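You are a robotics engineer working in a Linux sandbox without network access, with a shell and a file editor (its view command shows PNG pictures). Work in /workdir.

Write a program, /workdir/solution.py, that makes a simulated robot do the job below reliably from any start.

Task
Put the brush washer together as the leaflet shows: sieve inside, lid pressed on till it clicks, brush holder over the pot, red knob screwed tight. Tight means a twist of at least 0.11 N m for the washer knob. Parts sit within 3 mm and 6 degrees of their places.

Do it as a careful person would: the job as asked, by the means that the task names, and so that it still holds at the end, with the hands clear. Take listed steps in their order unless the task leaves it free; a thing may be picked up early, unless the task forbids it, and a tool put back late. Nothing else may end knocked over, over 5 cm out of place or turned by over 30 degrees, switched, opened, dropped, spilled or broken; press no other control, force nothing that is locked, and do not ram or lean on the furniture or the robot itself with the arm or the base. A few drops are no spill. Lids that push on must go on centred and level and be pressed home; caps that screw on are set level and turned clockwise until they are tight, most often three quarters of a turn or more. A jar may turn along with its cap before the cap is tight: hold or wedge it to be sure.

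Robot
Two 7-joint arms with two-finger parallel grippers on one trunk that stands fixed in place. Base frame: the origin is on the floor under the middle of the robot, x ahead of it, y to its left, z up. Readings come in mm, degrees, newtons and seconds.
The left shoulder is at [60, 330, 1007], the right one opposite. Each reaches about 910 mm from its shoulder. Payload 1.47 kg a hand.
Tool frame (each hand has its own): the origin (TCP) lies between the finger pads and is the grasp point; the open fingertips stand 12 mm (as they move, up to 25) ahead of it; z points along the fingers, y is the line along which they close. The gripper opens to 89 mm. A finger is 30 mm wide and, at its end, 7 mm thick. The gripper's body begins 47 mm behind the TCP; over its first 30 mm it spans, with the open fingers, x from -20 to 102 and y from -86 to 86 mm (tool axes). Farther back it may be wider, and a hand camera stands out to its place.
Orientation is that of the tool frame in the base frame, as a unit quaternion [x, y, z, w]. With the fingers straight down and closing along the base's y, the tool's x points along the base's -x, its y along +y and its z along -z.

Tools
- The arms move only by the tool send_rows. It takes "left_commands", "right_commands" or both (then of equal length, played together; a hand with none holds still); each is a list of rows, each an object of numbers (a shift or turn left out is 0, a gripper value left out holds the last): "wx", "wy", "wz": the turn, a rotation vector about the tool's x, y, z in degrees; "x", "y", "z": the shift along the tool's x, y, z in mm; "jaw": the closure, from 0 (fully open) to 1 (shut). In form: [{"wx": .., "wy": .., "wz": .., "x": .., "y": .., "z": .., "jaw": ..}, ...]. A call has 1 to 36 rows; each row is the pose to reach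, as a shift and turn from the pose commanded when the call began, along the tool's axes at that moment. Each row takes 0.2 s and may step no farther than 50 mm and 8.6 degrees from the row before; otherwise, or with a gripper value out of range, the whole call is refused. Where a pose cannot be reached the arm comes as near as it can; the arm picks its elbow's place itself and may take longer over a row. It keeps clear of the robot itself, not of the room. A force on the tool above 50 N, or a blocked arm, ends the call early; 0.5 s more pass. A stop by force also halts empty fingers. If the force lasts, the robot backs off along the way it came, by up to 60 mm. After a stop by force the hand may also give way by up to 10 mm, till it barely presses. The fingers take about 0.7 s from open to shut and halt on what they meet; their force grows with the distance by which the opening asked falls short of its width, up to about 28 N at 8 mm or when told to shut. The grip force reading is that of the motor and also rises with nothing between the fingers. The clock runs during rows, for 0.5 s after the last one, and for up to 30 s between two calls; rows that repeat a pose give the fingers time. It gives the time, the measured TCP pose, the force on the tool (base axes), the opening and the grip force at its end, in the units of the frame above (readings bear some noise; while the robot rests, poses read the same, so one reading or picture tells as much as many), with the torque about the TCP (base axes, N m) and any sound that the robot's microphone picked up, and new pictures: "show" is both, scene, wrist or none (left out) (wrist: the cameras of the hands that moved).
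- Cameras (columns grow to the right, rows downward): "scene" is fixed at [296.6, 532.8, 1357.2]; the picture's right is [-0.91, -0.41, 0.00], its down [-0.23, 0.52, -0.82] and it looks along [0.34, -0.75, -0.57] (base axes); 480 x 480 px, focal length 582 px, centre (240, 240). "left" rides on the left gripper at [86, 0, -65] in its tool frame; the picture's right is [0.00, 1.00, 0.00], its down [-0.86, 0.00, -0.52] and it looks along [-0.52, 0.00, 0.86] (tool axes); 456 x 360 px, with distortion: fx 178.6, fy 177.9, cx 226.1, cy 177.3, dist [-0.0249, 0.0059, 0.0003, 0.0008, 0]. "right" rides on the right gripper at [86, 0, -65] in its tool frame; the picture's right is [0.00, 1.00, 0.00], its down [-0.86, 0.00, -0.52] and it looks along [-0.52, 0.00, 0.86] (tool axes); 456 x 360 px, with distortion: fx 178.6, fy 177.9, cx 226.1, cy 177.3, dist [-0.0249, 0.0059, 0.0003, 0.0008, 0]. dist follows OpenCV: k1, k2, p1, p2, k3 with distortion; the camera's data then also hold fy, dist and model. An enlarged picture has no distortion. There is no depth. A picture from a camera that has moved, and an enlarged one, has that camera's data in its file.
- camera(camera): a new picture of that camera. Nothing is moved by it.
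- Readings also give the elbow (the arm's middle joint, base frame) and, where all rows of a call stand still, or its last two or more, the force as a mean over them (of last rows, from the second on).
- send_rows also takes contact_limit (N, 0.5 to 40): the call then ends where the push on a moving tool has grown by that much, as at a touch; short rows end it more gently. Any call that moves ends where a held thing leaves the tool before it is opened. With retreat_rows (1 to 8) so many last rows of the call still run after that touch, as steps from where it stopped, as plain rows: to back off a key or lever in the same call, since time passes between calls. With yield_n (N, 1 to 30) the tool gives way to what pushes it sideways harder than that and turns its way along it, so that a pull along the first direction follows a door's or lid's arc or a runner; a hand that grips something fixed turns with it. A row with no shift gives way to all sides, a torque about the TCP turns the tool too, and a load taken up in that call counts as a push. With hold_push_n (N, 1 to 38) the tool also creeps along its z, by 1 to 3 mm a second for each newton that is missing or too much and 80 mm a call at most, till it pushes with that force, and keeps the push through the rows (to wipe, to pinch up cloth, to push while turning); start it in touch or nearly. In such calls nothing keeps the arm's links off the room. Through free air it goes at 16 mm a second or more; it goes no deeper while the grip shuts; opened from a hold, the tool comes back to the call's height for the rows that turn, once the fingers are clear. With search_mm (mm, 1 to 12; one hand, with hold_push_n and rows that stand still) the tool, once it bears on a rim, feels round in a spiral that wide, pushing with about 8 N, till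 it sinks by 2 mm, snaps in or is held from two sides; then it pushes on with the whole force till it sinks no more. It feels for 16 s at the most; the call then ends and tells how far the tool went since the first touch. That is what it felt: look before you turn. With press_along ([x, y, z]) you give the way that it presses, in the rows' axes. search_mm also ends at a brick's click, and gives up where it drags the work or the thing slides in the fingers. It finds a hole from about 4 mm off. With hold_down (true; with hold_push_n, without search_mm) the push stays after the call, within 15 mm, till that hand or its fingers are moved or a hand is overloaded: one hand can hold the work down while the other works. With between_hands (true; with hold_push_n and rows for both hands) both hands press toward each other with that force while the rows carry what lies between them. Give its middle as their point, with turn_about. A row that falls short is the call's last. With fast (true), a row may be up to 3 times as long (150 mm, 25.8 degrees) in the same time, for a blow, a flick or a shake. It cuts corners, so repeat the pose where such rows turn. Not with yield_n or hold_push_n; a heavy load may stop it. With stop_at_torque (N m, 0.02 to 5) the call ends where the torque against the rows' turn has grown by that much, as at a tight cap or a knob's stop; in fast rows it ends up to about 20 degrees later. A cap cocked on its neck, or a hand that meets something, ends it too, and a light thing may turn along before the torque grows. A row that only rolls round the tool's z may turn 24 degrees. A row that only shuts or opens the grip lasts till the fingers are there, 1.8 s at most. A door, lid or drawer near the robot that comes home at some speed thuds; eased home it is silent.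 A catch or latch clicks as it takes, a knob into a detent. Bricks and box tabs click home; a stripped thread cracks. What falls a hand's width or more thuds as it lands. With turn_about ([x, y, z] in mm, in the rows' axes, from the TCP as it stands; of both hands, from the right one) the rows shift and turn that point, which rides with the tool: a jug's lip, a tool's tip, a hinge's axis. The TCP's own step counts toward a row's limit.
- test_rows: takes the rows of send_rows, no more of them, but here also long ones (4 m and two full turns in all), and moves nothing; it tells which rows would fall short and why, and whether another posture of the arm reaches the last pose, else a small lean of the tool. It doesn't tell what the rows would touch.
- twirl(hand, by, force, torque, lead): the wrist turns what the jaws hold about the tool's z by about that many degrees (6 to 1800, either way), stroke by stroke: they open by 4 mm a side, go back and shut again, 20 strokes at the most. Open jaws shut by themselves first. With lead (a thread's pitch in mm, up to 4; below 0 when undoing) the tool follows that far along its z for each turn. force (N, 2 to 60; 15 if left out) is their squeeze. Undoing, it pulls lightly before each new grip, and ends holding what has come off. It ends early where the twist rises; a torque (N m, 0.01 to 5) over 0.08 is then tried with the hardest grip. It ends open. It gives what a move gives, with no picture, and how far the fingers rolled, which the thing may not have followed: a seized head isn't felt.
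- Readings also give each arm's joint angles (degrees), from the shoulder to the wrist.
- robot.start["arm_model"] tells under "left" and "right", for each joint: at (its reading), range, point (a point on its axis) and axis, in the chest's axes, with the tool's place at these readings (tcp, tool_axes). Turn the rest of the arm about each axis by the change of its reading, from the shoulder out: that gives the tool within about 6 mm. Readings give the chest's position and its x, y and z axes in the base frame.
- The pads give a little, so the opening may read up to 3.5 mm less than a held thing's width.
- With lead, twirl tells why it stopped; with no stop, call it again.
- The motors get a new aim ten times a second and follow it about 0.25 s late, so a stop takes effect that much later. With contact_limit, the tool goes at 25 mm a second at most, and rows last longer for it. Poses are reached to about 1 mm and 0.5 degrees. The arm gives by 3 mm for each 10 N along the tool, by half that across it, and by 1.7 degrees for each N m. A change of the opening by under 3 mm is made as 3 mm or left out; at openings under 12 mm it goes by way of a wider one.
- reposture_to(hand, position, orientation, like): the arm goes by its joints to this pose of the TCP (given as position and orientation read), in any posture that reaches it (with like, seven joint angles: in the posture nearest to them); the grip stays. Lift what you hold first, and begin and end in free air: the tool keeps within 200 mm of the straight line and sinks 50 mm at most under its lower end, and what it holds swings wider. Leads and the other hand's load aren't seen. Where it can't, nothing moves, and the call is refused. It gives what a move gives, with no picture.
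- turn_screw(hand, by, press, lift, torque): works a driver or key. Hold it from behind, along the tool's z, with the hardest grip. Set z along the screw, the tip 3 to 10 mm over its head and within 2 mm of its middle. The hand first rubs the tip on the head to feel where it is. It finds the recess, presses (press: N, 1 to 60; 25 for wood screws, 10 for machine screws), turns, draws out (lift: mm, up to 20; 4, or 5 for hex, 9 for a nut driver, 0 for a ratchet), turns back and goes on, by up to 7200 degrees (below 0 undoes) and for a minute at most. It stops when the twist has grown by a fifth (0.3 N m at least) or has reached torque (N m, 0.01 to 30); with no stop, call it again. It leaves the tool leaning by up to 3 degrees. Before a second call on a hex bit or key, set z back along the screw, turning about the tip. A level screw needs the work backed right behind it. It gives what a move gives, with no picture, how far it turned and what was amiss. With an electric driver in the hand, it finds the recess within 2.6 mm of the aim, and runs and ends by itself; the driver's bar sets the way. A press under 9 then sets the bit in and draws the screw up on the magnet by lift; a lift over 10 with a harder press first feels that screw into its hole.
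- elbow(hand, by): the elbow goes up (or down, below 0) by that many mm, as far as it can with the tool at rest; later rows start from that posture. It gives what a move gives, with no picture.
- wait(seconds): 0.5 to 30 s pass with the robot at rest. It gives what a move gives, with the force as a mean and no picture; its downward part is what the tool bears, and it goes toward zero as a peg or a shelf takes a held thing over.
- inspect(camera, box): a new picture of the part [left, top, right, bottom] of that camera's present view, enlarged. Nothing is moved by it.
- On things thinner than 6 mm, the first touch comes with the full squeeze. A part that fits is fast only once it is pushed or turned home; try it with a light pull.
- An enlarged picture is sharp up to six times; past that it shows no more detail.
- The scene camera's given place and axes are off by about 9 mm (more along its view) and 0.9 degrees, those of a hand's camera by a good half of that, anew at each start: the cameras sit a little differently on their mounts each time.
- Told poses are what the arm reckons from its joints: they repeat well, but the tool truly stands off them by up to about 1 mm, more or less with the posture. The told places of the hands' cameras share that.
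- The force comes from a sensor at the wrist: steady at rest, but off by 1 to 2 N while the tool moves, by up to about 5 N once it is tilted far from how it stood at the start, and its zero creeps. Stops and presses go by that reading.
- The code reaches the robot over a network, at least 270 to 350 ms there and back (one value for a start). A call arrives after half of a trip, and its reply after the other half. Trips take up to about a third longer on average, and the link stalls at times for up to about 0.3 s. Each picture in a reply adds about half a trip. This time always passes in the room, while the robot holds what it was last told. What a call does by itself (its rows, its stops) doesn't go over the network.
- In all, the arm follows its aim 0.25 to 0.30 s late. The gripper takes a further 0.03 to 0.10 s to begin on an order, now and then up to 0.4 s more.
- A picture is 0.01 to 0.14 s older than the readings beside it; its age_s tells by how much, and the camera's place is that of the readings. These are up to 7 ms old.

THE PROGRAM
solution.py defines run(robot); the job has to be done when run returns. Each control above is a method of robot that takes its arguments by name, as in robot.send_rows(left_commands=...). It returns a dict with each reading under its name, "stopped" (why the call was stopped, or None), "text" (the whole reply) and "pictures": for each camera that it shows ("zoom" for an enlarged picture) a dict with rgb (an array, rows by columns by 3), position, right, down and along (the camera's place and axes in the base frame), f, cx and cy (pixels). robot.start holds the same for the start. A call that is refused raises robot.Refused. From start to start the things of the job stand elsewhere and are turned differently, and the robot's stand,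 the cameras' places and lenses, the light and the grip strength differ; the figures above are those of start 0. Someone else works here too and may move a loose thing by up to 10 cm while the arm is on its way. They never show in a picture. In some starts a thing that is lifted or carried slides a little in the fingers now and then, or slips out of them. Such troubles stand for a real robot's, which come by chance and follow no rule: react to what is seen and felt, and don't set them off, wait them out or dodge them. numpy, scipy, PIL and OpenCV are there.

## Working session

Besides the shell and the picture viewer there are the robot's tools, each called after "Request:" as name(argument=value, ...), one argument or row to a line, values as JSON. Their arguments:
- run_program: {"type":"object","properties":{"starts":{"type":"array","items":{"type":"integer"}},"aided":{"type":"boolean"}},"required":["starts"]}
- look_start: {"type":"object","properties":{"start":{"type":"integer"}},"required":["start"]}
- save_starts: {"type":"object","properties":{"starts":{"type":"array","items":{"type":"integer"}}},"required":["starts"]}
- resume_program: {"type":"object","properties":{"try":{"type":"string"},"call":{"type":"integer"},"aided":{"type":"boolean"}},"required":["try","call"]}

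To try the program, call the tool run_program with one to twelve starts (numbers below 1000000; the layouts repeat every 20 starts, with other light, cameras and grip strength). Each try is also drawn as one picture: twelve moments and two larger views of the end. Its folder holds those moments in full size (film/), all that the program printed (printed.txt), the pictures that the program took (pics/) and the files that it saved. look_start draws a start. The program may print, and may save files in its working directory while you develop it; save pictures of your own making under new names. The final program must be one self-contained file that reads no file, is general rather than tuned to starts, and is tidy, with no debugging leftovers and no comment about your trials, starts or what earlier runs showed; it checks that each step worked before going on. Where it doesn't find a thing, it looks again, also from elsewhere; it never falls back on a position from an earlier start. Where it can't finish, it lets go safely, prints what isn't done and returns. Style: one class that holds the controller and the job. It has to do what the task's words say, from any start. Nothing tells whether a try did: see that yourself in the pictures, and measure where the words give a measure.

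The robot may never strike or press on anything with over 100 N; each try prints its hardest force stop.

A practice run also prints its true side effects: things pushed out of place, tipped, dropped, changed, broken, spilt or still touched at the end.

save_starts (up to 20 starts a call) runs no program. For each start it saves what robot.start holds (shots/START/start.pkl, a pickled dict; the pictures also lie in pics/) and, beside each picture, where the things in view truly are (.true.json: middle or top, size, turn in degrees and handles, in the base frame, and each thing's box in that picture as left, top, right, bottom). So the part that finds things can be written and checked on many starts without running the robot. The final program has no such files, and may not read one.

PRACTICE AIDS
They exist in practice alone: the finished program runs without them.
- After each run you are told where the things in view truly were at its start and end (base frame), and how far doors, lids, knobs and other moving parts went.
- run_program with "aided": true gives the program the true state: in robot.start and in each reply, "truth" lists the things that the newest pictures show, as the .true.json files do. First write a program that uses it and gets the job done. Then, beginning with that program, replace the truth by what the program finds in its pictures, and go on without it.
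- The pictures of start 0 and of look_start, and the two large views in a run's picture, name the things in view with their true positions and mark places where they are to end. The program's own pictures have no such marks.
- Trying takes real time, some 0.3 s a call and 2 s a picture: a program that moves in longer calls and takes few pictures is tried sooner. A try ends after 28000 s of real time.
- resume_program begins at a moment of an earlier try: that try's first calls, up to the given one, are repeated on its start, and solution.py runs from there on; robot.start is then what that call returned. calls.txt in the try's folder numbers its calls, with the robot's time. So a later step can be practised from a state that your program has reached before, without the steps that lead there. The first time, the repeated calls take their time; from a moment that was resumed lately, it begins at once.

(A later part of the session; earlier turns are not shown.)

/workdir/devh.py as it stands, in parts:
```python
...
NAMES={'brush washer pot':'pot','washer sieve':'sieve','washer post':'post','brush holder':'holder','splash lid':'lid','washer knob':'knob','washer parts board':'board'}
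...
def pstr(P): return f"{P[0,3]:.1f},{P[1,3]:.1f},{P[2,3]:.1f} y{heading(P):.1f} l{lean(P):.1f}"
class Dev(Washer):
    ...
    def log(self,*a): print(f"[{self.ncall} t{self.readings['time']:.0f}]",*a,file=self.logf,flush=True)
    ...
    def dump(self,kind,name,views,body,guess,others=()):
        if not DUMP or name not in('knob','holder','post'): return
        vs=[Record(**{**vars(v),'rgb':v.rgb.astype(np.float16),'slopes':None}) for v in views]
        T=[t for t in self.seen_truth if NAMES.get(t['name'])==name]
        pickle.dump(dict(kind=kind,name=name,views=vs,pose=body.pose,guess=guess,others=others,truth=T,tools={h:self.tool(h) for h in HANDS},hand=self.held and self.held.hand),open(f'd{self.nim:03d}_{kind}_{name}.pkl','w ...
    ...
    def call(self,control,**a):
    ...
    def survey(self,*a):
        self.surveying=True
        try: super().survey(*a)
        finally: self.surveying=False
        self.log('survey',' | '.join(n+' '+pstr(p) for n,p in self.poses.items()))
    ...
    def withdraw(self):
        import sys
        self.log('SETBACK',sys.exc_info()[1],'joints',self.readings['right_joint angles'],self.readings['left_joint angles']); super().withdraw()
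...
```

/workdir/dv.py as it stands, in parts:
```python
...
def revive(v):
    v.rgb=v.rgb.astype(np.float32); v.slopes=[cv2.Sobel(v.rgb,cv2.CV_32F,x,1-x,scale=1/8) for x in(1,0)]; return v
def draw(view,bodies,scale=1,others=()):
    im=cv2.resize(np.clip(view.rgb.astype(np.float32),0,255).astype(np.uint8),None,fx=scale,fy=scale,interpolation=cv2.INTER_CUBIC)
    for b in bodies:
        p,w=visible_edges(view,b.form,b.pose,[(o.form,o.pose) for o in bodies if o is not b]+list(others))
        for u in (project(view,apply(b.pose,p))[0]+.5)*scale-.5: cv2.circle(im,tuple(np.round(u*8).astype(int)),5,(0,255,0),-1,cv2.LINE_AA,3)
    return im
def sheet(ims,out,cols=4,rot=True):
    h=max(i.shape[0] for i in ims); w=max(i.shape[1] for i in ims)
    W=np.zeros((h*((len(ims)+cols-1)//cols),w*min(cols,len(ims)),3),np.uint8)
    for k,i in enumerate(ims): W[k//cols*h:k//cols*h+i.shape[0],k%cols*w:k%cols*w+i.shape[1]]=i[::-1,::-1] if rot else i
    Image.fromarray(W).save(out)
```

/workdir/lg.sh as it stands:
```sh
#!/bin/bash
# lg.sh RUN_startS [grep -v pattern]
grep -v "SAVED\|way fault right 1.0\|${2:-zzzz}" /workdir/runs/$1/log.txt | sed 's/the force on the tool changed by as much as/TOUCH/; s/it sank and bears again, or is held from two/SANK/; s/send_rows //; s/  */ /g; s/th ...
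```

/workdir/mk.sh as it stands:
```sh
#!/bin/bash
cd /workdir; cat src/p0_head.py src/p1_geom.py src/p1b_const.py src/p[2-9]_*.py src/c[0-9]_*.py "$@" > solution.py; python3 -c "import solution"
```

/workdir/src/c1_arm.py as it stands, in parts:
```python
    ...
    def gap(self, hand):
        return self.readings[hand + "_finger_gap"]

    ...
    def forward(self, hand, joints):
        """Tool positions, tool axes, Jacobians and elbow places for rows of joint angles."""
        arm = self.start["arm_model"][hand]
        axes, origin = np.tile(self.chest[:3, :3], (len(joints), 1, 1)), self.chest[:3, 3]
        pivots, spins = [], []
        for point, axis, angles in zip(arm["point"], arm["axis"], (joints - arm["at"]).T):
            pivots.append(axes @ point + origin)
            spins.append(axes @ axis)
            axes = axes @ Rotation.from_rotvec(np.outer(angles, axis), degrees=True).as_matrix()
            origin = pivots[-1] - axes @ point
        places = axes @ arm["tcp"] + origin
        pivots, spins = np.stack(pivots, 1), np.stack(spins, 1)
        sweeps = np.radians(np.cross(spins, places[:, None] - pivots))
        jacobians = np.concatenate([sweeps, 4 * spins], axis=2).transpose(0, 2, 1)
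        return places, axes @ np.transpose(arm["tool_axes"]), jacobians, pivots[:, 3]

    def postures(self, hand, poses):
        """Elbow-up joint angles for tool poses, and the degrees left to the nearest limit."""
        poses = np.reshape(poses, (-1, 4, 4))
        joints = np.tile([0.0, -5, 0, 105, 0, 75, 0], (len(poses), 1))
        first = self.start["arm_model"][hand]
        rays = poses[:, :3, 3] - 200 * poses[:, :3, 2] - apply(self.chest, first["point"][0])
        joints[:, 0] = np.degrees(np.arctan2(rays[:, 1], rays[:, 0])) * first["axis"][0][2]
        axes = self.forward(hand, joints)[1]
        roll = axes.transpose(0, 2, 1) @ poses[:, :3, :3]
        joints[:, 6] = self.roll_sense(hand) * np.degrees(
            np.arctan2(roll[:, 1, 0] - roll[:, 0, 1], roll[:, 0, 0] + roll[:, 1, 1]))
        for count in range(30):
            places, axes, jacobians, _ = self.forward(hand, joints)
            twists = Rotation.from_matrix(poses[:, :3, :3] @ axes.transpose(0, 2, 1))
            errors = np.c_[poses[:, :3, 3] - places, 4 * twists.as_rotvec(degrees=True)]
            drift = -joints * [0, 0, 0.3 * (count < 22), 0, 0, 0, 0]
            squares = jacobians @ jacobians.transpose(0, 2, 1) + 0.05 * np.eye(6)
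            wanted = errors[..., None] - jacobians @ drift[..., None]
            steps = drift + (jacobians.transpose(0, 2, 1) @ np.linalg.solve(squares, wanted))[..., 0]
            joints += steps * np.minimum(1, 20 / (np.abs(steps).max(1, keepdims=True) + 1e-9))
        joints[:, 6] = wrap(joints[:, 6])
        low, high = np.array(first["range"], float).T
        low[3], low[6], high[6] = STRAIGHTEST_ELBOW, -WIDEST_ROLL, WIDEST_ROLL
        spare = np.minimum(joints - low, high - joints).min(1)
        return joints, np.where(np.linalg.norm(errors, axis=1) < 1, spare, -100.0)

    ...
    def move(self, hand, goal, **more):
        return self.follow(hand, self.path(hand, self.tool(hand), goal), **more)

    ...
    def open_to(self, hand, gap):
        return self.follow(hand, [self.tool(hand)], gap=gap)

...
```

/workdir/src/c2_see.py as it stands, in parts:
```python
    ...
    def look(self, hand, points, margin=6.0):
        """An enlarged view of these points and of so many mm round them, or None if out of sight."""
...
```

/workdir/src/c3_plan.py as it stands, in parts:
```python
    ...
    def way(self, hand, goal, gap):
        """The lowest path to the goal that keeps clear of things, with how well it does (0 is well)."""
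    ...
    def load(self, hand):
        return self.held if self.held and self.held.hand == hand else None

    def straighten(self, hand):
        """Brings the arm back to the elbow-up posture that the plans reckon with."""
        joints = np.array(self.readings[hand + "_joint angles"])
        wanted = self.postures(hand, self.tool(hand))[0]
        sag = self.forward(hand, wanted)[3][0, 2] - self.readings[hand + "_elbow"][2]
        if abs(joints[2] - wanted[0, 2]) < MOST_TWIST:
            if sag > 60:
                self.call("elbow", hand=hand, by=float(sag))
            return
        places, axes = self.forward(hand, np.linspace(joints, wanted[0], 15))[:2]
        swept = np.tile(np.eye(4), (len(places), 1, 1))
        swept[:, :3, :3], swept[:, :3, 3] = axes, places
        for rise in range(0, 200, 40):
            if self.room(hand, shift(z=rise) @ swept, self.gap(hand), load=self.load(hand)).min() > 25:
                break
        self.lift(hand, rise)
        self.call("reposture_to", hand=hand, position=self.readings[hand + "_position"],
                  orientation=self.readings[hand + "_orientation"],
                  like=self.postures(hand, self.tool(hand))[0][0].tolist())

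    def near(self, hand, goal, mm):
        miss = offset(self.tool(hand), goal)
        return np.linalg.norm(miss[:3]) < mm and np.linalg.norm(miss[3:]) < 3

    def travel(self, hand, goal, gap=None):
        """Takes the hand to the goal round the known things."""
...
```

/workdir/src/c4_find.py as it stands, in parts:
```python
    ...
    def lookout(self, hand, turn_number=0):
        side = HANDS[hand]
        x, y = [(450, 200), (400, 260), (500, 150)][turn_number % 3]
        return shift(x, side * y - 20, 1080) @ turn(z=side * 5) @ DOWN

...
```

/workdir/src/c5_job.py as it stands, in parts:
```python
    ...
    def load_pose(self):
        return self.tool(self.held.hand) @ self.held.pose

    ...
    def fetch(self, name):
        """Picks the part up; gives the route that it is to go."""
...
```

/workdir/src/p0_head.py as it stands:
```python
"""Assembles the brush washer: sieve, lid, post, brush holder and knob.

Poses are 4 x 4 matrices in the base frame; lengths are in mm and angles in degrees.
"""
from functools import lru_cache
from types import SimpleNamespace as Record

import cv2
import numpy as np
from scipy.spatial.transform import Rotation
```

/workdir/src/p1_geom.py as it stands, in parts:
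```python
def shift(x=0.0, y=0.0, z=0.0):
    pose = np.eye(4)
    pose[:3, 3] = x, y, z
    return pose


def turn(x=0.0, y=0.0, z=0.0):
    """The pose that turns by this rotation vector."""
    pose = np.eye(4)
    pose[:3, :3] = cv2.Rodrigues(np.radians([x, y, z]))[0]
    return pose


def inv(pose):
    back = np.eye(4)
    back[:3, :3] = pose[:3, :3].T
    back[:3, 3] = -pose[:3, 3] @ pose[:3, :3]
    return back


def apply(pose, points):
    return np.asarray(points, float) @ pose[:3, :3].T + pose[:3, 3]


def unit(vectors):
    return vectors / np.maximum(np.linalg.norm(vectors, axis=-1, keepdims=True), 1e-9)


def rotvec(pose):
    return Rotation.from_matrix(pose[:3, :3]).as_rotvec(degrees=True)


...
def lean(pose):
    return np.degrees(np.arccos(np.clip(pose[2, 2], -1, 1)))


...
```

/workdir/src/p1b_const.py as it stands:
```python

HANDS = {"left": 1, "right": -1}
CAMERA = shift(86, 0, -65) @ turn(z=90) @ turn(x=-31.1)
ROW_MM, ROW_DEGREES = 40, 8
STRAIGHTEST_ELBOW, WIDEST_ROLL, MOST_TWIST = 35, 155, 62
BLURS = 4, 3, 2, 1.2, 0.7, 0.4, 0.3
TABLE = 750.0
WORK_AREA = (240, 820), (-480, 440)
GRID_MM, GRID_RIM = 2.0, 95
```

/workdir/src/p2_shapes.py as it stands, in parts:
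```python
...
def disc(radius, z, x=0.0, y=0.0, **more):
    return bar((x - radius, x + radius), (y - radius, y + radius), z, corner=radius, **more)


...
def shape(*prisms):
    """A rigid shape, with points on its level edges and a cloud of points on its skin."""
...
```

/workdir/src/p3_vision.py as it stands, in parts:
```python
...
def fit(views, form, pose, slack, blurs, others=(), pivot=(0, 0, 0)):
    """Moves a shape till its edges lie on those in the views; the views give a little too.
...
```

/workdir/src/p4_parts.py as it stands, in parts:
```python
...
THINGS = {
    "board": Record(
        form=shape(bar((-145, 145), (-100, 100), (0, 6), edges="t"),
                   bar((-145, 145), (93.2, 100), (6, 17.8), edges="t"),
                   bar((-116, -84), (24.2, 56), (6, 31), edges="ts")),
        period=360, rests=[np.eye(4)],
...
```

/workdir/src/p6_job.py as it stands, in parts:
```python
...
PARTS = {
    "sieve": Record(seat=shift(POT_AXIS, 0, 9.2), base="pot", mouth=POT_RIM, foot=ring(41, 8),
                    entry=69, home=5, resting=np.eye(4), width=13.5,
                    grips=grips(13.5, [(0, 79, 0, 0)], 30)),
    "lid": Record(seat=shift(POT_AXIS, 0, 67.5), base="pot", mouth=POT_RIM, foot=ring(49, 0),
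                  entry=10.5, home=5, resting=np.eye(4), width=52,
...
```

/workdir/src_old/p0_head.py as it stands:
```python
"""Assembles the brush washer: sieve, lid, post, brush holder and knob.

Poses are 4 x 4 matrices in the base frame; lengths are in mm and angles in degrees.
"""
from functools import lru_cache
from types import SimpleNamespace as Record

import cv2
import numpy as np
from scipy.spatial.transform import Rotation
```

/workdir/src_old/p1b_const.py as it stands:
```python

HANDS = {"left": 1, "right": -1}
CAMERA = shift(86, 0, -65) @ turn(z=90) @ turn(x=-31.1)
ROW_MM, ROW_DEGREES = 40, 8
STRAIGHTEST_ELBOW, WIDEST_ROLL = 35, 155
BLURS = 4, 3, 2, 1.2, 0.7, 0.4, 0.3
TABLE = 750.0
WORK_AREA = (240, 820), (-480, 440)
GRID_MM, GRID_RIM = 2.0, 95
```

View /workdir/v/a.png

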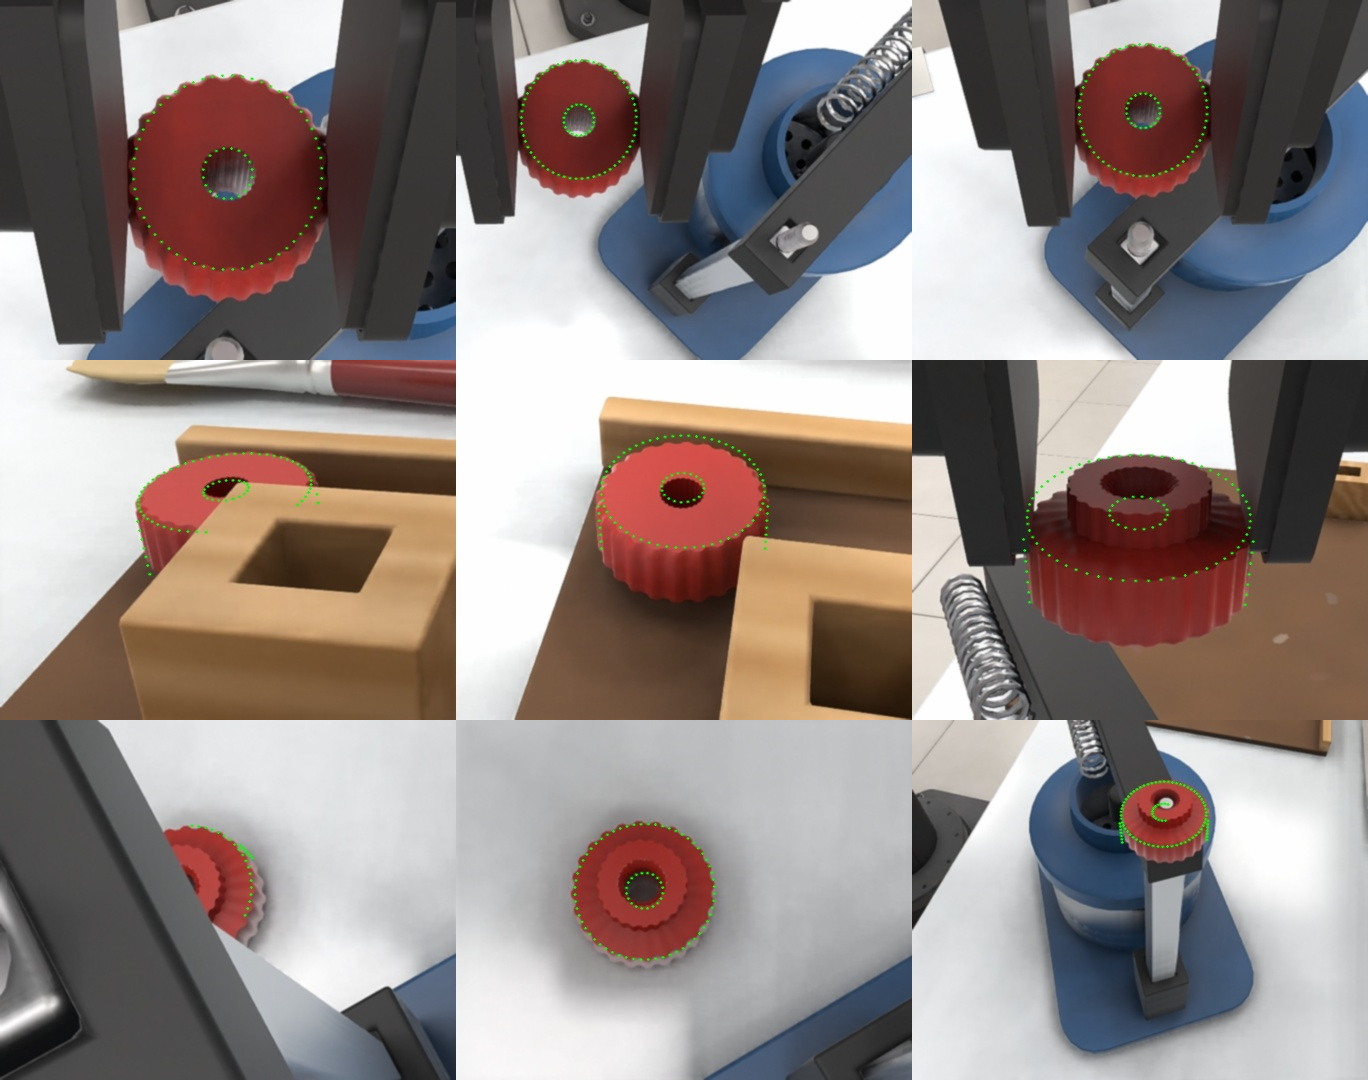

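```bash
cd /workdir && cat > t_knob.py <<'E'
from dv import *
D=[]
for f in sorted(glob.glob('runs/0[12][0789]_*/d*_knob.pkl')):
    try: d=pickle.load(open(f,'rb'))
    except Exception as e: continue
    if not d['truth'] or len(D)>70: continue
    if '020_start15' in f and int(f.split('/d')[1][:3])>42: continue
    for v in d['views']: revive(v)
    d['f']=f; D.append(d)
print(len(D),D[0]['truth'])
def model(rt,rs,zl,rl,rh=3.3,top=13.8):
    return shape(disc(rs,(zl+.5,top-1),edges="s"),disc(rt,(zl,top),edges="t"),disc(rl,(zl,zl+1),edges="b"),disc(8.2,(0,4),edges="bs"),disc(8,(4,zl),edges=""),
        disc(rh,(0,top),hollow=True,edges="t"),disc(4.3,(0,3),hollow=True,edges="b"))
def ev(form,show=False):
    E={'fit':[],'held':[]}; ims=[]
    for d in D:
        t=d['truth'][0]; g=d['pose']; W=d['tools'][d['hand']] if d['kind']=='held' else np.eye(4)
        g=W@g
        if t['tilt']>150: g=g@turn(x=180)
        g[:3,3]=np.array(t['centre'])-7*g[:3,2]; g=inv(W)@g
        b=fit(d['views'],form,g,[3,.4,3,.5,3,.5] if d['kind']=='held' else [3,3,3,3,3,3],(1.2,.7,.4,.3),d['others'],pivot=(0,0,10))
        e=apply(W@b.pose,(0,0,7))-t['centre']
        cam=(W@d['views'][-1].pose)[:3,3]; ray=unit(np.array(t['centre'])-cam)
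        E[d['kind']].append([b.score,e@ray,e[2],np.linalg.norm(e[:2]),abs(lean(W@b.pose)-t['tilt'])])
        ims.append(draw(b.views[-1],[b]))
    for k in E: print('  ',k,len(E[k]),'mean',np.mean(E[k],0),'sd',np.std(E[k],0))
    return ims
if __name__=='__main__':
    print('old'); ev(THINGS['knob'].form)
    for p in [(12.6,13.2,6,12.8),(12.6,13.2,5,12.8),(12.3,13.0,6,12.6),(12.3,13.0,5,12.6),(12.3,13.0,5,12.6,3.2,14.0)]:
        print(p); ims=ev(model(*p))
E
python3 t_knob.py
```

```text
44 [{'name': 'washer knob', 'centre': [690.0, -6.0, 763.0], 'size': [26.0, 26.0, 14.0], 'yaw': 67.0, 'tilt': 0, 'foot_top_z': [756.0, 770.0]}]
old
   fit 37 mean [ 0.74 -1.04  0.67  1.07  3.15] sd [0.21 0.89 0.68 0.73 6.37]
   held 7 mean [ 0.77  2.12 -0.81  2.33  2.56] sd [0.13 2.4  1.39 1.68 3.99]
(12.6, 13.2, 6, 12.8)
   fit 37 mean [ 0.69 -3.36  2.52  2.33  3.91] sd [0.12 1.27 1.   1.16 6.41]
   held 7 mean [ 0.59 -2.28  1.66  2.15  2.9 ] sd [0.08 2.55 1.47 1.67 3.95]
(12.6, 13.2, 5, 12.8)
   fit 37 mean [ 0.75 -2.5   1.85  1.82  3.44] sd [0.12 0.71 0.56 0.82 5.88]
   held 7 mean [ 0.7  -1.39  1.01  1.2   3.13] sd [0.11 1.06 0.71 0.8  3.83]
(12.3, 13.0, 6, 12.6)
   fit 37 mean [ 0.66 -4.66  3.64  2.93  3.37] sd [0.12 1.6  1.33 1.45 6.58]
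   held 7 mean [ 0.64 -2.62  1.89  2.12  1.32] sd [0.07 2.36 1.45 1.71 0.72]
(12.3, 13.0, 5, 12.6)
   fit 37 mean [ 0.73 -4.1   3.21  2.58  2.98] sd [0.12 0.81 0.79 1.04 6.38]
   held 7 mean [ 0.74 -2.25  1.59  1.68  1.32] sd [0.09 1.26 0.88 1.05 0.89]
(12.3, 13.0, 5, 12.6, 3.2, 14.0)
   fit 37 mean [ 0.74 -3.76  2.91  2.42  2.86] sd [0.12 0.8  0.82 0.95 6.38]
   held 7 mean [ 0.75 -1.56  1.13  1.37  1.03] sd [0.09 1.36 0.91 0.92 0.9 ]
```

```bash
cd /workdir && cat > t_knob2.py <<'E'
from t_knob import *
for p in [(12.8,13.2,4.5,12.9,3.2,14),(12.8,13.2,4.0,12.9,3.2,14),(12.9,13.3,4.0,13.0,3.3,14),(12.8,13.2,3.6,12.9,3.2,14),(12.9,13.2,4.3,13.0,3.1,14),(13,13.3,4.3,13.1,3.3,14)]:
    print(p); ims=ev(model(*p))
    if p[2]==4.0 and p[0]==12.9: sheet([cv2.resize(i,(342,270)) for i in ims[::4]][:12],'v/a.png')
E
python3 t_knob2.py
```

```text
44 [{'name': 'washer knob', 'centre': [690.0, -6.0, 763.0], 'size': [26.0, 26.0, 14.0], 'yaw': 67.0, 'tilt': 0, 'foot_top_z': [756.0, 770.0]}]
(12.8, 13.2, 4.5, 12.9, 3.2, 14)
   fit 37 mean [ 0.75 -0.75  0.38  1.03  3.71] sd [0.11 0.75 0.66 0.53 5.72]
   held 7 mean [ 0.72  1.01 -0.6   1.1   2.48] sd [0.1  0.36 0.29 0.31 2.32]
(12.8, 13.2, 4.0, 12.9, 3.2, 14)
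   fit 37 mean [ 0.73 -0.14 -0.08  0.93  3.63] sd [0.12 1.01 0.87 0.39 5.55]
   held 7 mean [ 0.72  1.94 -1.11  1.71  2.32] sd [0.11 0.58 0.54 0.46 2.35]
(12.9, 13.3, 4.0, 13.0, 3.3, 14)
   fit 37 mean [ 0.73  0.64 -0.75  0.9   3.76] sd [0.12 1.04 0.88 0.39 5.4 ]
   held 7 mean [ 0.72  2.23 -1.24  2.01  3.09] sd [0.11 1.07 0.89 0.59 4.04]
(12.8, 13.2, 3.6, 12.9, 3.2, 14)
   fit 37 mean [ 0.71 -0.02 -0.19  1.15  3.58] sd [0.12 1.51 1.18 0.61 5.63]
   held 7 mean [ 0.73  2.64 -1.49  2.26  2.13] sd [0.11 1.14 0.82 0.9  2.43]
(12.9, 13.2, 4.3, 13.0, 3.1, 14)
   fit 37 mean [ 0.72  0.02 -0.26  0.88  3.85] sd [0.12 0.91 0.8  0.41 5.61]
   held 7 mean [ 0.71  1.71 -1.02  1.5   2.79] sd [0.1  0.26 0.44 0.28 2.98]
(13, 13.3, 4.3, 13.1, 3.3, 14)
   fit 37 mean [ 0.74  0.88 -1.    0.87  4.01] sd [0.12 1.03 0.9  0.39 5.67]
   held 7 mean [ 0.72  2.07 -1.23  1.78  3.18] sd [0.11 0.55 0.61 0.35 3.9 ]
```

```bash
cd /workdir && cat > e6.py <<'E'
RESUME=None
def run(robot):
    w=Dev(robot); rng=np.random.default_rng(int(abs(robot.start['left_position'][0]*10+robot.start['right_position'][1]*10)))
    try:
        w.survey()
        for name in PARTS:
            try:
                route=w.fetch(name); hand=route.hand
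                goal=shift(z=PARTS[name].entry+25+20)@route.put.tool
                poses=w.way(hand,goal,w.gap(hand)).poses
                k=int(rng.integers(1,len(poses)+1)); poses=poses[:k+2][:21]
                steps=[inv(w.tool(hand))@p for p in poses]
                rows=[dict(zip(("x","y","z","wx","wy","wz"),np.r_[s[:3,3],rotvec(s)].tolist())) for s in steps]
                for r in rows[max(len(rows)-3,0):]: r['jaw']=1-(PARTS[name].width+14)/89
                w.call('send_rows',**{hand+'_commands':rows}); w.log('DROP',name,k,pstr(w.load_pose())); w.held=None
                w.move(hand,shift(z=max(10,1020-w.tool(hand)[2,3]))@w.tool(hand))
            except Setback as e:
                w.log('SETBACK',e); w.withdraw()
                if w.held: w.open_to(w.held.hand,89); w.held=None
        for n in range(2):
            for hand in sorted(HANDS,key=lambda hand:HANDS[hand]*w.tool(hand)[1,3]): w.travel(hand,w.lookout(hand,n),89)
            views=[];T={}
            for hand in HANDS:
                for span in ((-430,20),(-60,390)):
                    views.append(w.look(hand,[(x,y,TABLE) for x in (290,770) for y in span],0)); T.update({t['name']:t for t in w.seen_truth})
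            vs=[Record(**{**vars(v),'rgb':v.rgb.astype(np.float16),'slopes':None}) for v in views]
            pickle.dump(dict(views=vs,truth=list(T.values()),poses=w.poses),open(f'survey{n}.pkl','wb'))
        w.log('FALLEN',[(NAMES[k],t['centre'],t['tilt']) for k,t in T.items() if NAMES.get(k) in PARTS])
    except Exception: traceback.print_exc(); w.log('CRASH',traceback.format_exc())
E
python3 - <<'E'
def sub(f,a,b,cnt=1):
    s=open(f).read(); assert a in s,(f,a); open(f,'w').write(s.replace(a,b,cnt))
f='src/c3_plan.py'
s=open(f).read()
a=s.index('    def straighten'); b=s.index('    def near')
s=s[:a]+'''    def straighten(self, hand):
        """Brings a twisted arm back to the elbow-up posture that the plans reckon with."""
        joints, tool = np.array(self.readings[hand + "_joint angles"]), self.tool(hand)
        for goal in [shift(z=rise) @ tool for rise in range(0, 240, 40) if abs(joints[2]) > MOST_TWIST]:
            wanted, spare = self.postures(hand, goal)
            places, axes = self.forward(hand, np.linspace(joints, wanted[0], 15))
            swept = np.tile(np.eye(4), (len(places), 1, 1))
            swept[:, :3, :3], swept[:, :3, 3] = axes, places + tool[:3, 3] - places[0]
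            room = self.room(hand, swept, self.gap(hand), load=self.load(hand))
            if spare[0] > 0 and room.min() > min(room[0], 25) - 4:
                with suppress(self.robot.Refused):
                    return self.call("reposture_to", hand=hand, position=goal[:3, 3].tolist(),
                                     orientation=self.readings[hand + "_orientation"], like=wanted[0].tolist())

'''.replace("places, axes = self.forward(hand, np.linspace(joints, wanted[0], 15))","places, axes, _ = self.forward(hand, np.linspace(joints, wanted[0], 15))")+s[b:]
open(f,'w').write(s)
sub('src/p1b_const.py',"35, 155, 62","35, 155, 25")
sub('src/p0_head.py',"from functools","from contextlib import suppress\nfrom functools")
f='src/c1_arm.py'
sub(f,"Tool positions, tool axes, Jacobians and elbow places","Tool positions, tool axes and Jacobians")
sub(f,", jacobians, pivots[:, 3]",", jacobians")
sub(f,"places, axes, jacobians, _ =","places, axes, jacobians =")
E
./mk.sh devh.py e6.py
```

```text
(no output)
```

Request:
run_program(
  starts=[3,4,9,11,12,13,15,18],
  aided=true,
)

```text
start 3: the program ran to its end; ended at 148 s after 80 calls; force stops 0; side effects: none; picture: runs/021_start3/film.png
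truly, at the start (base frame, mm): brush washer pot middle [487.0, -266.0, 789.0], turned -81.0 degrees; washer sieve middle [508.0, 49.0, 800.0], turned -87.0 degrees; washer post middle [506.0, 137.0, 839.0], turned -87.0 degrees; brush holder middle [404.0, 98.0, 762.0], turned 89.0 degrees; splash lid middle [440.0, -58.0, 770.0], turned -87.0 degrees; washer knob middle [535.0, -62.0, 763.0], turned -87.0 degrees; washer parts board middle [471.0, 36.0, 765.0], turned -87.0 degrees; brush washer leaflet middle [711.0, -247.0, 883.0], turned -90.0 degrees; wide 26 mm flat paintbrush middle [644.0, 130.0, 756.0], turned 87.0 degrees
truly, at the end (base frame, mm): brush washer pot middle [487.0, -266.0, 789.0], turned -81.0 degrees; washer sieve middle [502.0, -144.0, 797.0], turned 121.0 degrees; washer post middle [506.0, 138.0, 839.0], turned -89.0 degrees; brush holder middle [411.0, -50.0, 762.0], turned 32.0 degrees; splash lid middle [415.0, -162.0, 769.0], turned -121.0 degrees; washer knob middle [551.0, -78.0, 763.0], turned 48.0 degrees; washer parts board middle [471.0, 36.0, 765.0], turned -87.0 degrees; brush washer leaflet middle [711.0, -247.0, 883.0], turned -90.0 degrees; wide 26 mm flat paintbrush middle [644.0, 130.0, 756.0], turned 87.0 degrees; 6 mm round paintbrush middle [693.0, 155.0, 754.0], turned 89.0 degrees
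truly, parts that move: water mister trigger turns from 0 (shut) to 20 (open) degrees: -0 at the start, -0 to -0 on the way, -0 at the end

start 4: the program ran to its end; ended at 173 s after 83 calls; force stops 0; side effects: none; picture: runs/021_start4/film.png
truly, at the start (base frame, mm): brush washer pot middle [577.0, -250.0, 789.0], turned -146.0 degrees; washer sieve middle [641.0, 38.0, 800.0], turned -90.0 degrees; washer post middle [643.0, 126.0, 839.0], turned -90.0 degrees; brush holder middle [520.0, 125.0, 762.0], turned -39.0 degrees; splash lid middle [568.0, -66.0, 770.0], turned -90.0 degrees; washer knob middle [663.0, -74.0, 763.0], turned -90.0 degrees; jar lid middle [760.0, 625.0, 809.0], turned -16.0 degrees
truly, at the end (base frame, mm): brush washer pot middle [577.0, -250.0, 789.0], turned -146.0 degrees; washer sieve middle [642.0, -158.0, 798.0], turned -71.0 degrees; washer post middle [613.0, -133.0, 784.0], turned 167.0 degrees; brush holder middle [550.0, -193.0, 765.0], turned -132.0 degrees; splash lid middle [568.0, -65.0, 770.0], turned -90.0 degrees; washer knob middle [590.0, -178.0, 768.0], turned -117.0 degrees; washer parts board middle [603.0, 26.0, 765.0], turned -90.0 degrees

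start 9: the program ran to its end; ended at 158 s after 88 calls; force stops 0; side effects: none; picture: runs/021_start9/film.png
truly, at the start (base frame, mm): brush washer pot middle [469.0, -169.0, 789.0], turned 94.0 degrees; washer sieve middle [528.0, 138.0, 800.0], turned -88.0 degrees; washer post middle [526.0, 226.0, 839.0], turned -88.0 degrees; brush holder middle [380.0, 198.0, 761.0], turned -76.0 degrees; splash lid middle [459.0, 31.0, 770.0], turned -88.0 degrees; washer knob middle [487.0, 259.0, 763.0], turned 33.0 degrees; washer parts board middle [490.0, 124.0, 765.0], turned -88.0 degrees; brush washer leaflet middle [712.0, -144.0, 883.0], turned -90.0 degrees; wide 26 mm flat paintbrush middle [644.0, 230.0, 756.0], turned 87.0 degrees; 6 mm round paintbrush middle [693.0, 255.0, 754.0], turned 89.0 degrees; plastic cup middle [784.0, 189.0, 786.0], turned -120.0 degrees; water mister trigger middle [870.0, 60.0, 930.0], turned to -0.0 degrees (shut 0.0, open 20.0); eraser middle [770.0, 320.0, 756.0], turned -20.0 degrees
truly, at the end (base frame, mm): brush washer pot middle [469.0, -169.0, 789.0], turned 94.0 degrees; washer sieve middle [527.0, 133.0, 800.0], turned -89.0 degrees; washer post middle [455.0, 99.0, 762.0], turned 165.0 degrees; brush holder middle [395.0, 170.0, 762.0], turned -90.0 degrees; splash lid middle [469.0, -92.0, 790.0], turned -98.0 degrees; washer knob middle [511.0, 184.0, 763.0], turned 107.0 degrees; washer parts board middle [490.0, 124.0, 765.0], turned -88.0 degrees; wide 26 mm flat paintbrush middle [644.0, 230.0, 756.0], turned 87.0 degrees; brush washer leaflet middle [712.0, -144.0, 883.0], turned -90.0 degrees; 6 mm round paintbrush middle [693.0, 255.0, 754.0], turned 89.0 degrees
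truly, parts that move: water mister trigger turns from 0 (shut) to 20 (open) degrees: -0 at the start, -0 to -0 on the way, -0 at the end

start 11: the program ran to its end; ended at 130 s after 71 calls; force stops 0; side effects: bw sieve on the floor; bw lid on the floor; picture: runs/021_start11/film.png
truly, at the start (base frame, mm): brush washer pot middle [529.0, -176.0, 789.0], turned -179.0 degrees; washer sieve middle [578.0, 142.0, 800.0], turned -90.0 degrees; washer post middle [580.0, 230.0, 839.0], turned -90.0 degrees; brush holder middle [476.0, 190.0, 762.0], turned -90.0 degrees; splash lid middle [475.0, 28.0, 770.0], turned 107.0 degrees; washer knob middle [579.0, 8.0, 763.0], turned 25.0 degrees; washer parts board middle [540.0, 130.0, 765.0], turned -90.0 degrees; brush washer leaflet middle [773.0, -166.0, 883.0], turned -92.0 degrees; wide 26 mm flat paintbrush middle [694.0, 230.0, 756.0], turned 87.0 degrees
truly, at the end (base frame, mm): brush washer pot middle [523.0, -248.0, 789.0], turned -165.0 degrees; washer sieve middle [304.0, -544.0, 44.0], turned -110.0 degrees; washer post middle [458.0, -170.0, 761.0], turned -122.0 degrees; brush holder middle [445.0, 82.0, 762.0], turned -123.0 degrees; splash lid middle [238.0, -160.0, 14.0], turned -77.0 degrees; washer knob middle [421.0, -122.0, 763.0], turned -45.0 degrees; washer parts board middle [470.0, 3.0, 765.0], turned -122.0 degrees; wide 26 mm flat paintbrush middle [694.0, 230.0, 756.0], turned 87.0 degrees
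truly, parts that move: water mister trigger turns from 0 (shut) to 20 (open) degrees: -0 at the start, -0 to -0 on the way, -0 at the end

start 12: the program ran to its end; ended at 140 s after 74 calls; force stops 0; side effects: bw lid on the floor; picture: runs/021_start12/film.png
truly, at the start (base frame, mm): brush washer pot middle [521.0, -210.0, 789.0], turned 32.0 degrees; washer sieve middle [578.0, 92.0, 800.0], turned -90.0 degrees; washer post middle [580.0, 180.0, 839.0], turned -90.0 degrees; brush holder middle [468.0, 202.0, 762.0], turned 116.0 degrees; splash lid middle [465.0, -31.0, 770.0], turned 70.0 degrees; washer knob middle [595.0, -37.0, 763.0], turned 135.0 degrees; washer parts board middle [540.0, 80.0, 765.0], turned -90.0 degrees; wide 26 mm flat paintbrush middle [694.0, 180.0, 756.0], turned 87.0 degrees; 6 mm round paintbrush middle [743.0, 205.0, 754.0], turned 89.0 degrees; brush washer leaflet middle [772.0, -158.0, 883.0], turned -90.0 degrees; plastic cup middle [834.0, 139.0, 786.0], turned -120.0 degrees
truly, at the end (base frame, mm): brush washer pot middle [521.0, -210.0, 789.0], turned 32.0 degrees; washer sieve middle [538.0, -88.0, 798.0], turned 159.0 degrees; washer post middle [583.0, 6.0, 762.0], turned 116.0 degrees; brush holder middle [498.0, -140.0, 761.0], turned 14.0 degrees; splash lid middle [961.0, -364.0, 14.0], turned -107.0 degrees; washer knob middle [610.0, -109.0, 757.0], turned -73.0 degrees; washer parts board middle [540.0, 80.0, 765.0], turned -90.0 degrees; wide 26 mm flat paintbrush middle [694.0, 180.0, 756.0], turned 87.0 degrees

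start 13: the program ran to its end; ended at 189 s after 87 calls; force stops 0; side effects: none; picture: runs/021_start13/film.png
truly, at the start (base frame, mm): brush washer pot middle [558.0, -219.0, 789.0], turned 70.0 degrees; washer sieve middle [633.0, 89.0, 800.0], turned -89.0 degrees; washer post middle [633.0, 177.0, 839.0], turned -89.0 degrees; brush holder middle [530.0, 136.0, 762.0], turned -89.0 degrees; splash lid middle [561.0, -16.0, 770.0], turned -89.0 degrees; washer knob middle [647.0, 19.0, 763.0], turned 105.0 degrees; brush washer leaflet middle [823.0, -184.0, 883.0], turned -91.0 degrees
truly, at the end (base frame, mm): brush washer pot middle [558.0, -219.0, 789.0], turned 70.0 degrees; washer sieve middle [639.0, -56.0, 777.0], turned 23.0 degrees; washer post middle [619.0, -7.0, 762.0], turned 170.0 degrees; brush holder middle [580.0, 137.0, 762.0], turned -98.0 degrees; splash lid middle [554.0, -106.0, 772.0], turned -82.0 degrees; washer knob middle [647.0, 19.0, 763.0], turned 105.0 degrees; washer parts board middle [595.0, 77.0, 765.0], turned -89.0 degrees

start 15: the program ran to its end; ended at 156 s after 69 calls; force stops 0; side effects: none; picture: runs/021_start15/film.png
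truly, at the start (base frame, mm): brush washer pot middle [625.0, -274.0, 789.0], turned -60.0 degrees; washer sieve middle [678.0, 42.0, 800.0], turned -90.0 degrees; washer post middle [680.0, 130.0, 839.0], turned -90.0 degrees; brush holder middle [567.0, 138.0, 762.0], turned -170.0 degrees; splash lid middle [552.0, 10.0, 770.0], turned 29.0 degrees; washer knob middle [714.0, 157.0, 763.0], turned -12.0 degrees; washer parts board middle [640.0, 30.0, 765.0], turned -90.0 degrees; wide 26 mm flat paintbrush middle [794.0, 130.0, 756.0], turned 87.0 degrees
truly, at the end (base frame, mm): brush washer pot middle [625.0, -274.0, 789.0], turned -60.0 degrees; washer sieve middle [641.0, -152.0, 797.0], turned -121.0 degrees; washer post middle [680.0, 130.0, 839.0], turned -90.0 degrees; brush holder middle [583.0, -166.0, 770.0], turned -140.0 degrees; splash lid middle [572.0, -80.0, 770.0], turned 15.0 degrees; washer knob middle [714.0, 157.0, 763.0], turned -12.0 degrees

start 18: the program ran to its end; ended at 170 s after 74 calls; force stops 0; side effects: none; picture: runs/021_start18/film.png
truly, at the start (base frame, mm): brush washer pot middle [578.0, -117.0, 789.0], turned -76.0 degrees; washer sieve middle [628.0, 142.0, 800.0], turned -90.0 degrees; washer post middle [630.0, 230.0, 839.0], turned -90.0 degrees; brush holder middle [497.0, 230.0, 762.0], turned -74.0 degrees; splash lid middle [555.0, 38.0, 770.0], turned -90.0 degrees; washer knob middle [668.0, 7.0, 763.0], turned -90.0 degrees; washer parts board middle [590.0, 130.0, 765.0], turned -90.0 degrees; wide 26 mm flat paintbrush middle [744.0, 230.0, 756.0], turned 87.0 degrees
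truly, at the end (base frame, mm): brush washer pot middle [578.0, -117.0, 789.0], turned -76.0 degrees; washer sieve middle [642.0, 65.0, 800.0], turned -84.0 degrees; washer post middle [668.0, -24.0, 772.0], turned -66.0 degrees; brush holder middle [535.0, -24.0, 763.0], turned -27.0 degrees; splash lid middle [557.0, 38.0, 770.0], turned -94.0 degrees; washer knob middle [668.0, 7.0, 763.0], turned -90.0 degrees; washer parts board middle [590.0, 130.0, 765.0], turned -90.0 degrees
```

```bash
cd /workdir && for s in 3 4 9 12 13 15 18; do echo == $s; grep -h "SETBACK\|FALLEN" runs/021_start$s/log.txt | sed 's/ joints .*//' | uniq | grep -v "^.*SETBACK.*\[.*\[.*\[" | cut -c1-260 | sort -u -k3; done; echo; W=200 ./lg.sh 021_start11 "pin " | cut -c1-190 | sed -n '1,32p'
```

```text
== 3
[80 t145] FALLEN [('sieve', [502.0, -144.0, 797.0], 5), ('post', [506.0, 138.0, 839.0], 0), ('holder', [411.0, -50.0, 762.0], 0), ('lid', [415.0, -162.0, 769.0], 5), ('knob', [551.0, -78.0, 763.0], 180)]
== 4
[83 t170] FALLEN [('sieve', [642.0, -158.0, 798.0], 7), ('post', [613.0, -133.0, 784.0], 97), ('holder', [550.0, -193.0, 765.0], 90), ('lid', [568.0, -65.0, 770.0], 0), ('knob', [590.0, -178.0, 768.0], 50)]
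== 9
[88 t156] FALLEN [('sieve', [527.0, 133.0, 800.0], 0), ('post', [455.0, 99.0, 762.0], 90), ('holder', [395.0, 170.0, 762.0], 0), ('lid', [469.0, -92.0, 790.0], 35), ('knob', [511.0, 184.0, 763.0], 180)]
== 12
[74 t138] FALLEN [('sieve', [538.0, -88.0, 798.0], 6), ('post', [583.0, 6.0, 762.0], 90), ('holder', [498.0, -140.0, 761.0], 170), ('lid', [961.0, -364.0, 14.0], 0), ('knob', [610.0, -109.0, 757.0], 180)]
[61 t118] SETBACK the knob is not where it was
== 13
[87 t187] FALLEN [('sieve', [639.0, -56.0, 777.0], 111), ('post', [619.0, -7.0, 762.0], 90), ('holder', [580.0, 137.0, 762.0], 0), ('lid', [554.0, -106.0, 772.0], 1), ('knob', [647.0, 19.0, 763.0], 0)]
[73 t167] SETBACK something is in the way of the knob
[63 t144] SETBACK the fingers missed the holder
== 15
[69 t154] FALLEN [('sieve', [641.0, -152.0, 797.0], 5), ('post', [680.0, 130.0, 839.0], 0), ('holder', [583.0, -166.0, 770.0], 167), ('lid', [572.0, -80.0, 770.0], 0), ('knob', [714.0, 157.0, 763.0], 0)]
[56 t107] SETBACK no way to take the knob
== 18
[74 t168] FALLEN [('sieve', [642.0, 65.0, 800.0], 0), ('post', [668.0, -24.0, 772.0], 85), ('holder', [535.0, -24.0, 763.0], 1), ('lid', [557.0, 38.0, 770.0], 0), ('knob', [668.0, 7.0, 763.0], 0)]
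[61 t117] SETBACK no way to take the knob

[10 t7] survey board 537.3,127.4,750.0 y-90.0 l0.0 | pot 528.5,-175.9,750.0 y-178.9 l0.0 | post 578.4,230.7,755.9 y-83.4 l0.7 | sieve 576.2,141.2,757.3 y-0.0 l0.4 | lid 474.0,28.4,754.9 y0.0
[10 t7] plan sieve right cost 13 take 575.8,141.6,841.5 y165.0 l170.3 put 543.7,-175.2,843.4 y151.1 l170.0 0.3s
[14 t27] call reposture_to right F [0.1, 0.3, 0.1] at 579.0,79.2,909.7 y165.0 l170.4 gap 37.2
[16 t28] measure sieve f1 score 0.86 n366 577.6,142.0,757.0 y-0.0 l0.2 moved [ 1.4 0.8 -0.3 0.1 -0.1 0. ] ERR [-0.22 -0.01 0.95] yaw 0.0 tilt 0
[16 t28] plan sieve right cost 12 take 577.1,142.2,840.6 y165.0 l170.2 put 543.7,-175.2,843.4 y151.1 l170.0 0.3s
[22 t40] DROP sieve 8 546.1,-174.5,873.7 y-28.5 l0.3
[23 t42] plan lid right cost 2 take 474.1,28.4,790.9 y165.0 l179.9 put 544.5,-175.6,853.5 y136.1 l180.0 0.2s
[27 t48] measure lid f3 score 0.92 n433 474.7,28.3,756.6 y0.0 l0.3 moved [ 0.7 -0.1 1.8 0.2 0.1 -0. ] ERR [-0.25 0.28 1.13] yaw 0.0 tilt 0
[27 t48] plan lid right cost 2 take 474.8,28.2,792.3 y165.0 l179.9 put 544.5,-175.6,853.5 y136.1 l180.0 0.2s
[33 t60] DROP lid 2 520.0,-106.8,841.4 y-34.5 l0.3
[34 t62] plan post left cost 3 take 579.2,229.3,884.1 y-83.4 l179.3 put 474.4,-176.9,886.2 y-178.9 l180.0 0.1s
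[36 t67] call reposture_to left F [0.0, -0.1, 0.0] at 351.3,469.6,1059.9 y-120.2 l179.7 gap 88.7
[40 t72] measure post f5 score 0.94 n277 580.1,228.4,756.4 y-88.9 l0.5 moved [ 1.6 -2.4 0.5 -1.1 -0.4 -5.5] ERR [-0.04 -0.93 0.41] yaw 1.1 tilt 0
[40 t72] plan post left cost 2 take 579.8,229.6,884.3 y-90.7 l179.5 put 474.4,-176.9,886.2 y-178.9 l180.0 0.1s
[46 t87] call left {'heard': 'thud, thud, thud'} F [-0.2, 0.0, -0.1] at 475.8,-176.1,972.7 y-178.5 l179.7 gap 26.4 h 86.1
[46 t87] DROP post 12 475.7,-176.8,844.1 y1.6 l0.3
[47 t88] plan holder left cost 14 take 480.7,145.5,782.9 y-90.1 l179.8 put 480.0,-176.8,924.8 y-178.9 l180.0 0.6s
[48 t92] call reposture_to left F [-0.3, 0.0, -0.1] at 476.9,-176.6,1018.6 y-178.4 l179.7 gap 26.4
[52 t98] measure holder f7 score 0.07 n210 485.0,196.9,756.4 y-88.8 l13.9 moved [4.3 6.3 0.1 9.9 8.8 2.1] ERR [ 35.11 113.56 1.15] yaw 34.2 tilt 0
[52 t98] SETBACK the holder is not where it was
[52 t98] SETBACK the holder is not where it was joints [8.3, -34.9, -25.2, 129.8, -14.1, 82.5, -131.3] [35.1, 7.8, -11.5, 129.2, 1.7, 43.2, -67.6]
[53 t102] plan knob left cost 10 take 580.0,8.1,782.0 y-135.4 l178.6 put 474.4,-176.9,939.0 y-163.9 l180.0 0.4s
[57 t107] measure knob f9 score 0.22 n134 581.3,7.7,749.4 y7.5 l42.1 moved [ 1.9 0.1 -3.6 23.2 34.6 -0.6] ERR [164.28 127.21 -8.43] yaw 0.0 tilt 0
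[57 t107] SETBACK the knob is not where it was
[57 t107] SETBACK the knob is not where it was joints [8.3, -34.9, -25.2, 129.9, -14.1, 82.5, -131.3] [36.4, 34.4, -6.2, 89.4, 5.3, 56.7, -107.4]
[60 t115] call reposture_to right F [0.1, 0.3, 0.0] at 350.3,-470.5,1059.4 y120.3 l179.8 gap 66.3
[71 t128] FALLEN [('sieve', [304.0, -544.0, 44.0], 0), ('post', [458.0, -170.0, 761.0], 95), ('holder', [445.0, 82.0, 762.0], 0), ('lid', [238.0, -160.0, 14.0], 0), ('knob', [421.0, -122.0, 
```

View /workdir/runs/021_start11/film.png

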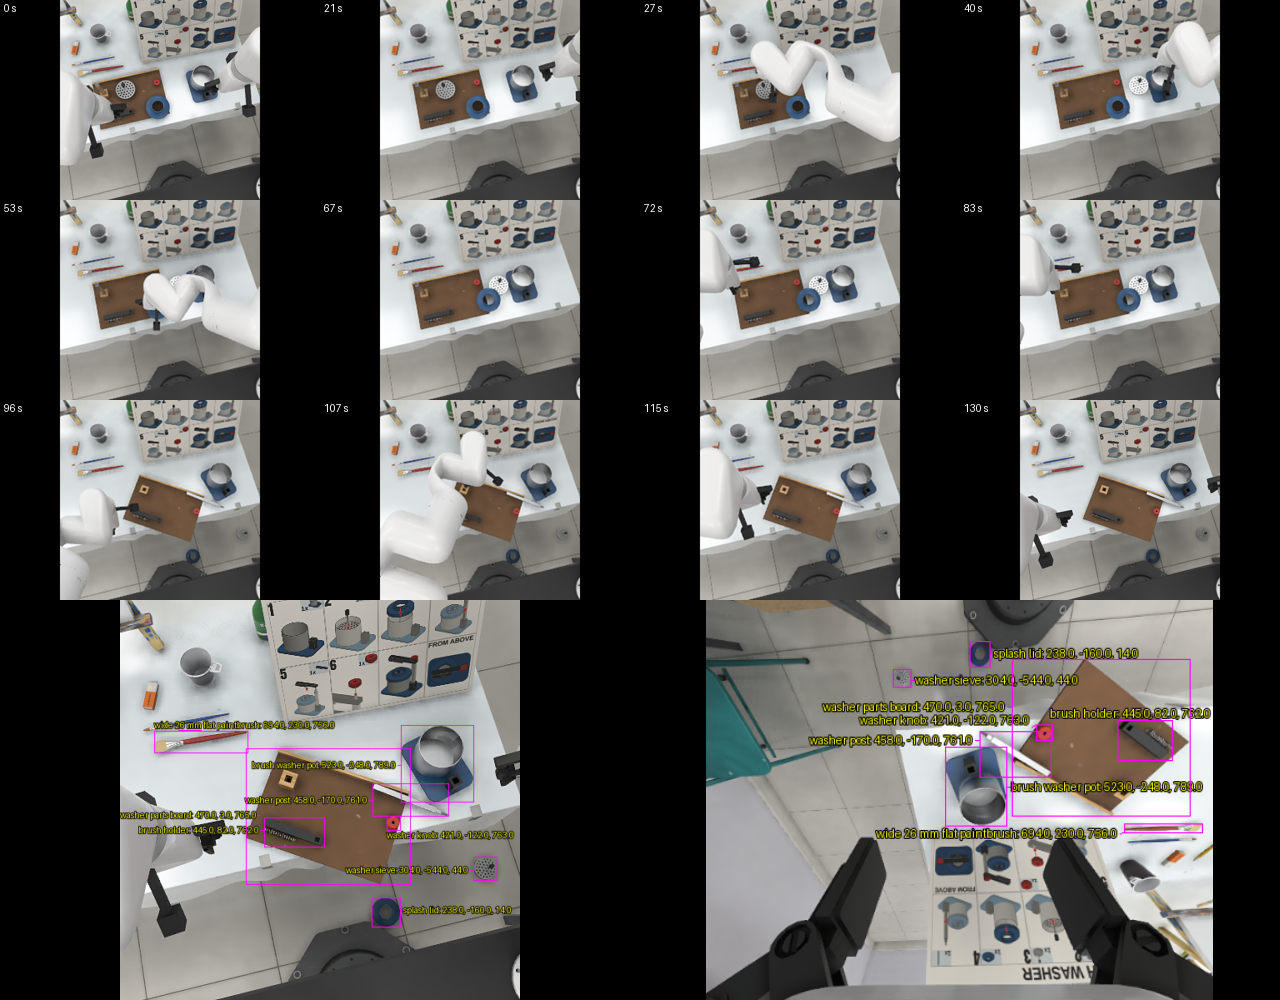

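```bash
cd /workdir && sed -n '39,47p' runs/021_start11/calls.txt; cat > e7.py <<'E'
RESUME=None
def run(robot):
    r=robot.wait(seconds=0.5); print(r['left_position'],r['left_force'],r['left_moment'],r['left_finger_gap'])
    p=robot.inspect(camera='left',box=[128,60,328,218]); print([(t['name'],t['centre'],t['tilt']) for t in p['truth']])
    p=robot.inspect(camera='scene',box=[40,130,280,370]); print([(t['name'],t['centre'],t['tilt']) for t in p['truth']])
E
./mk.sh devh.py e7.py
```

```text
39 72.4 s send_rows
40 72.9 s inspect
41 74.6 s send_rows
42 78.1 s send_rows
43 79.6 s send_rows
44 81.1 s send_rows
45 83.2 s send_rows
46 87.2 s send_rows
47 88.5 s send_rows
```

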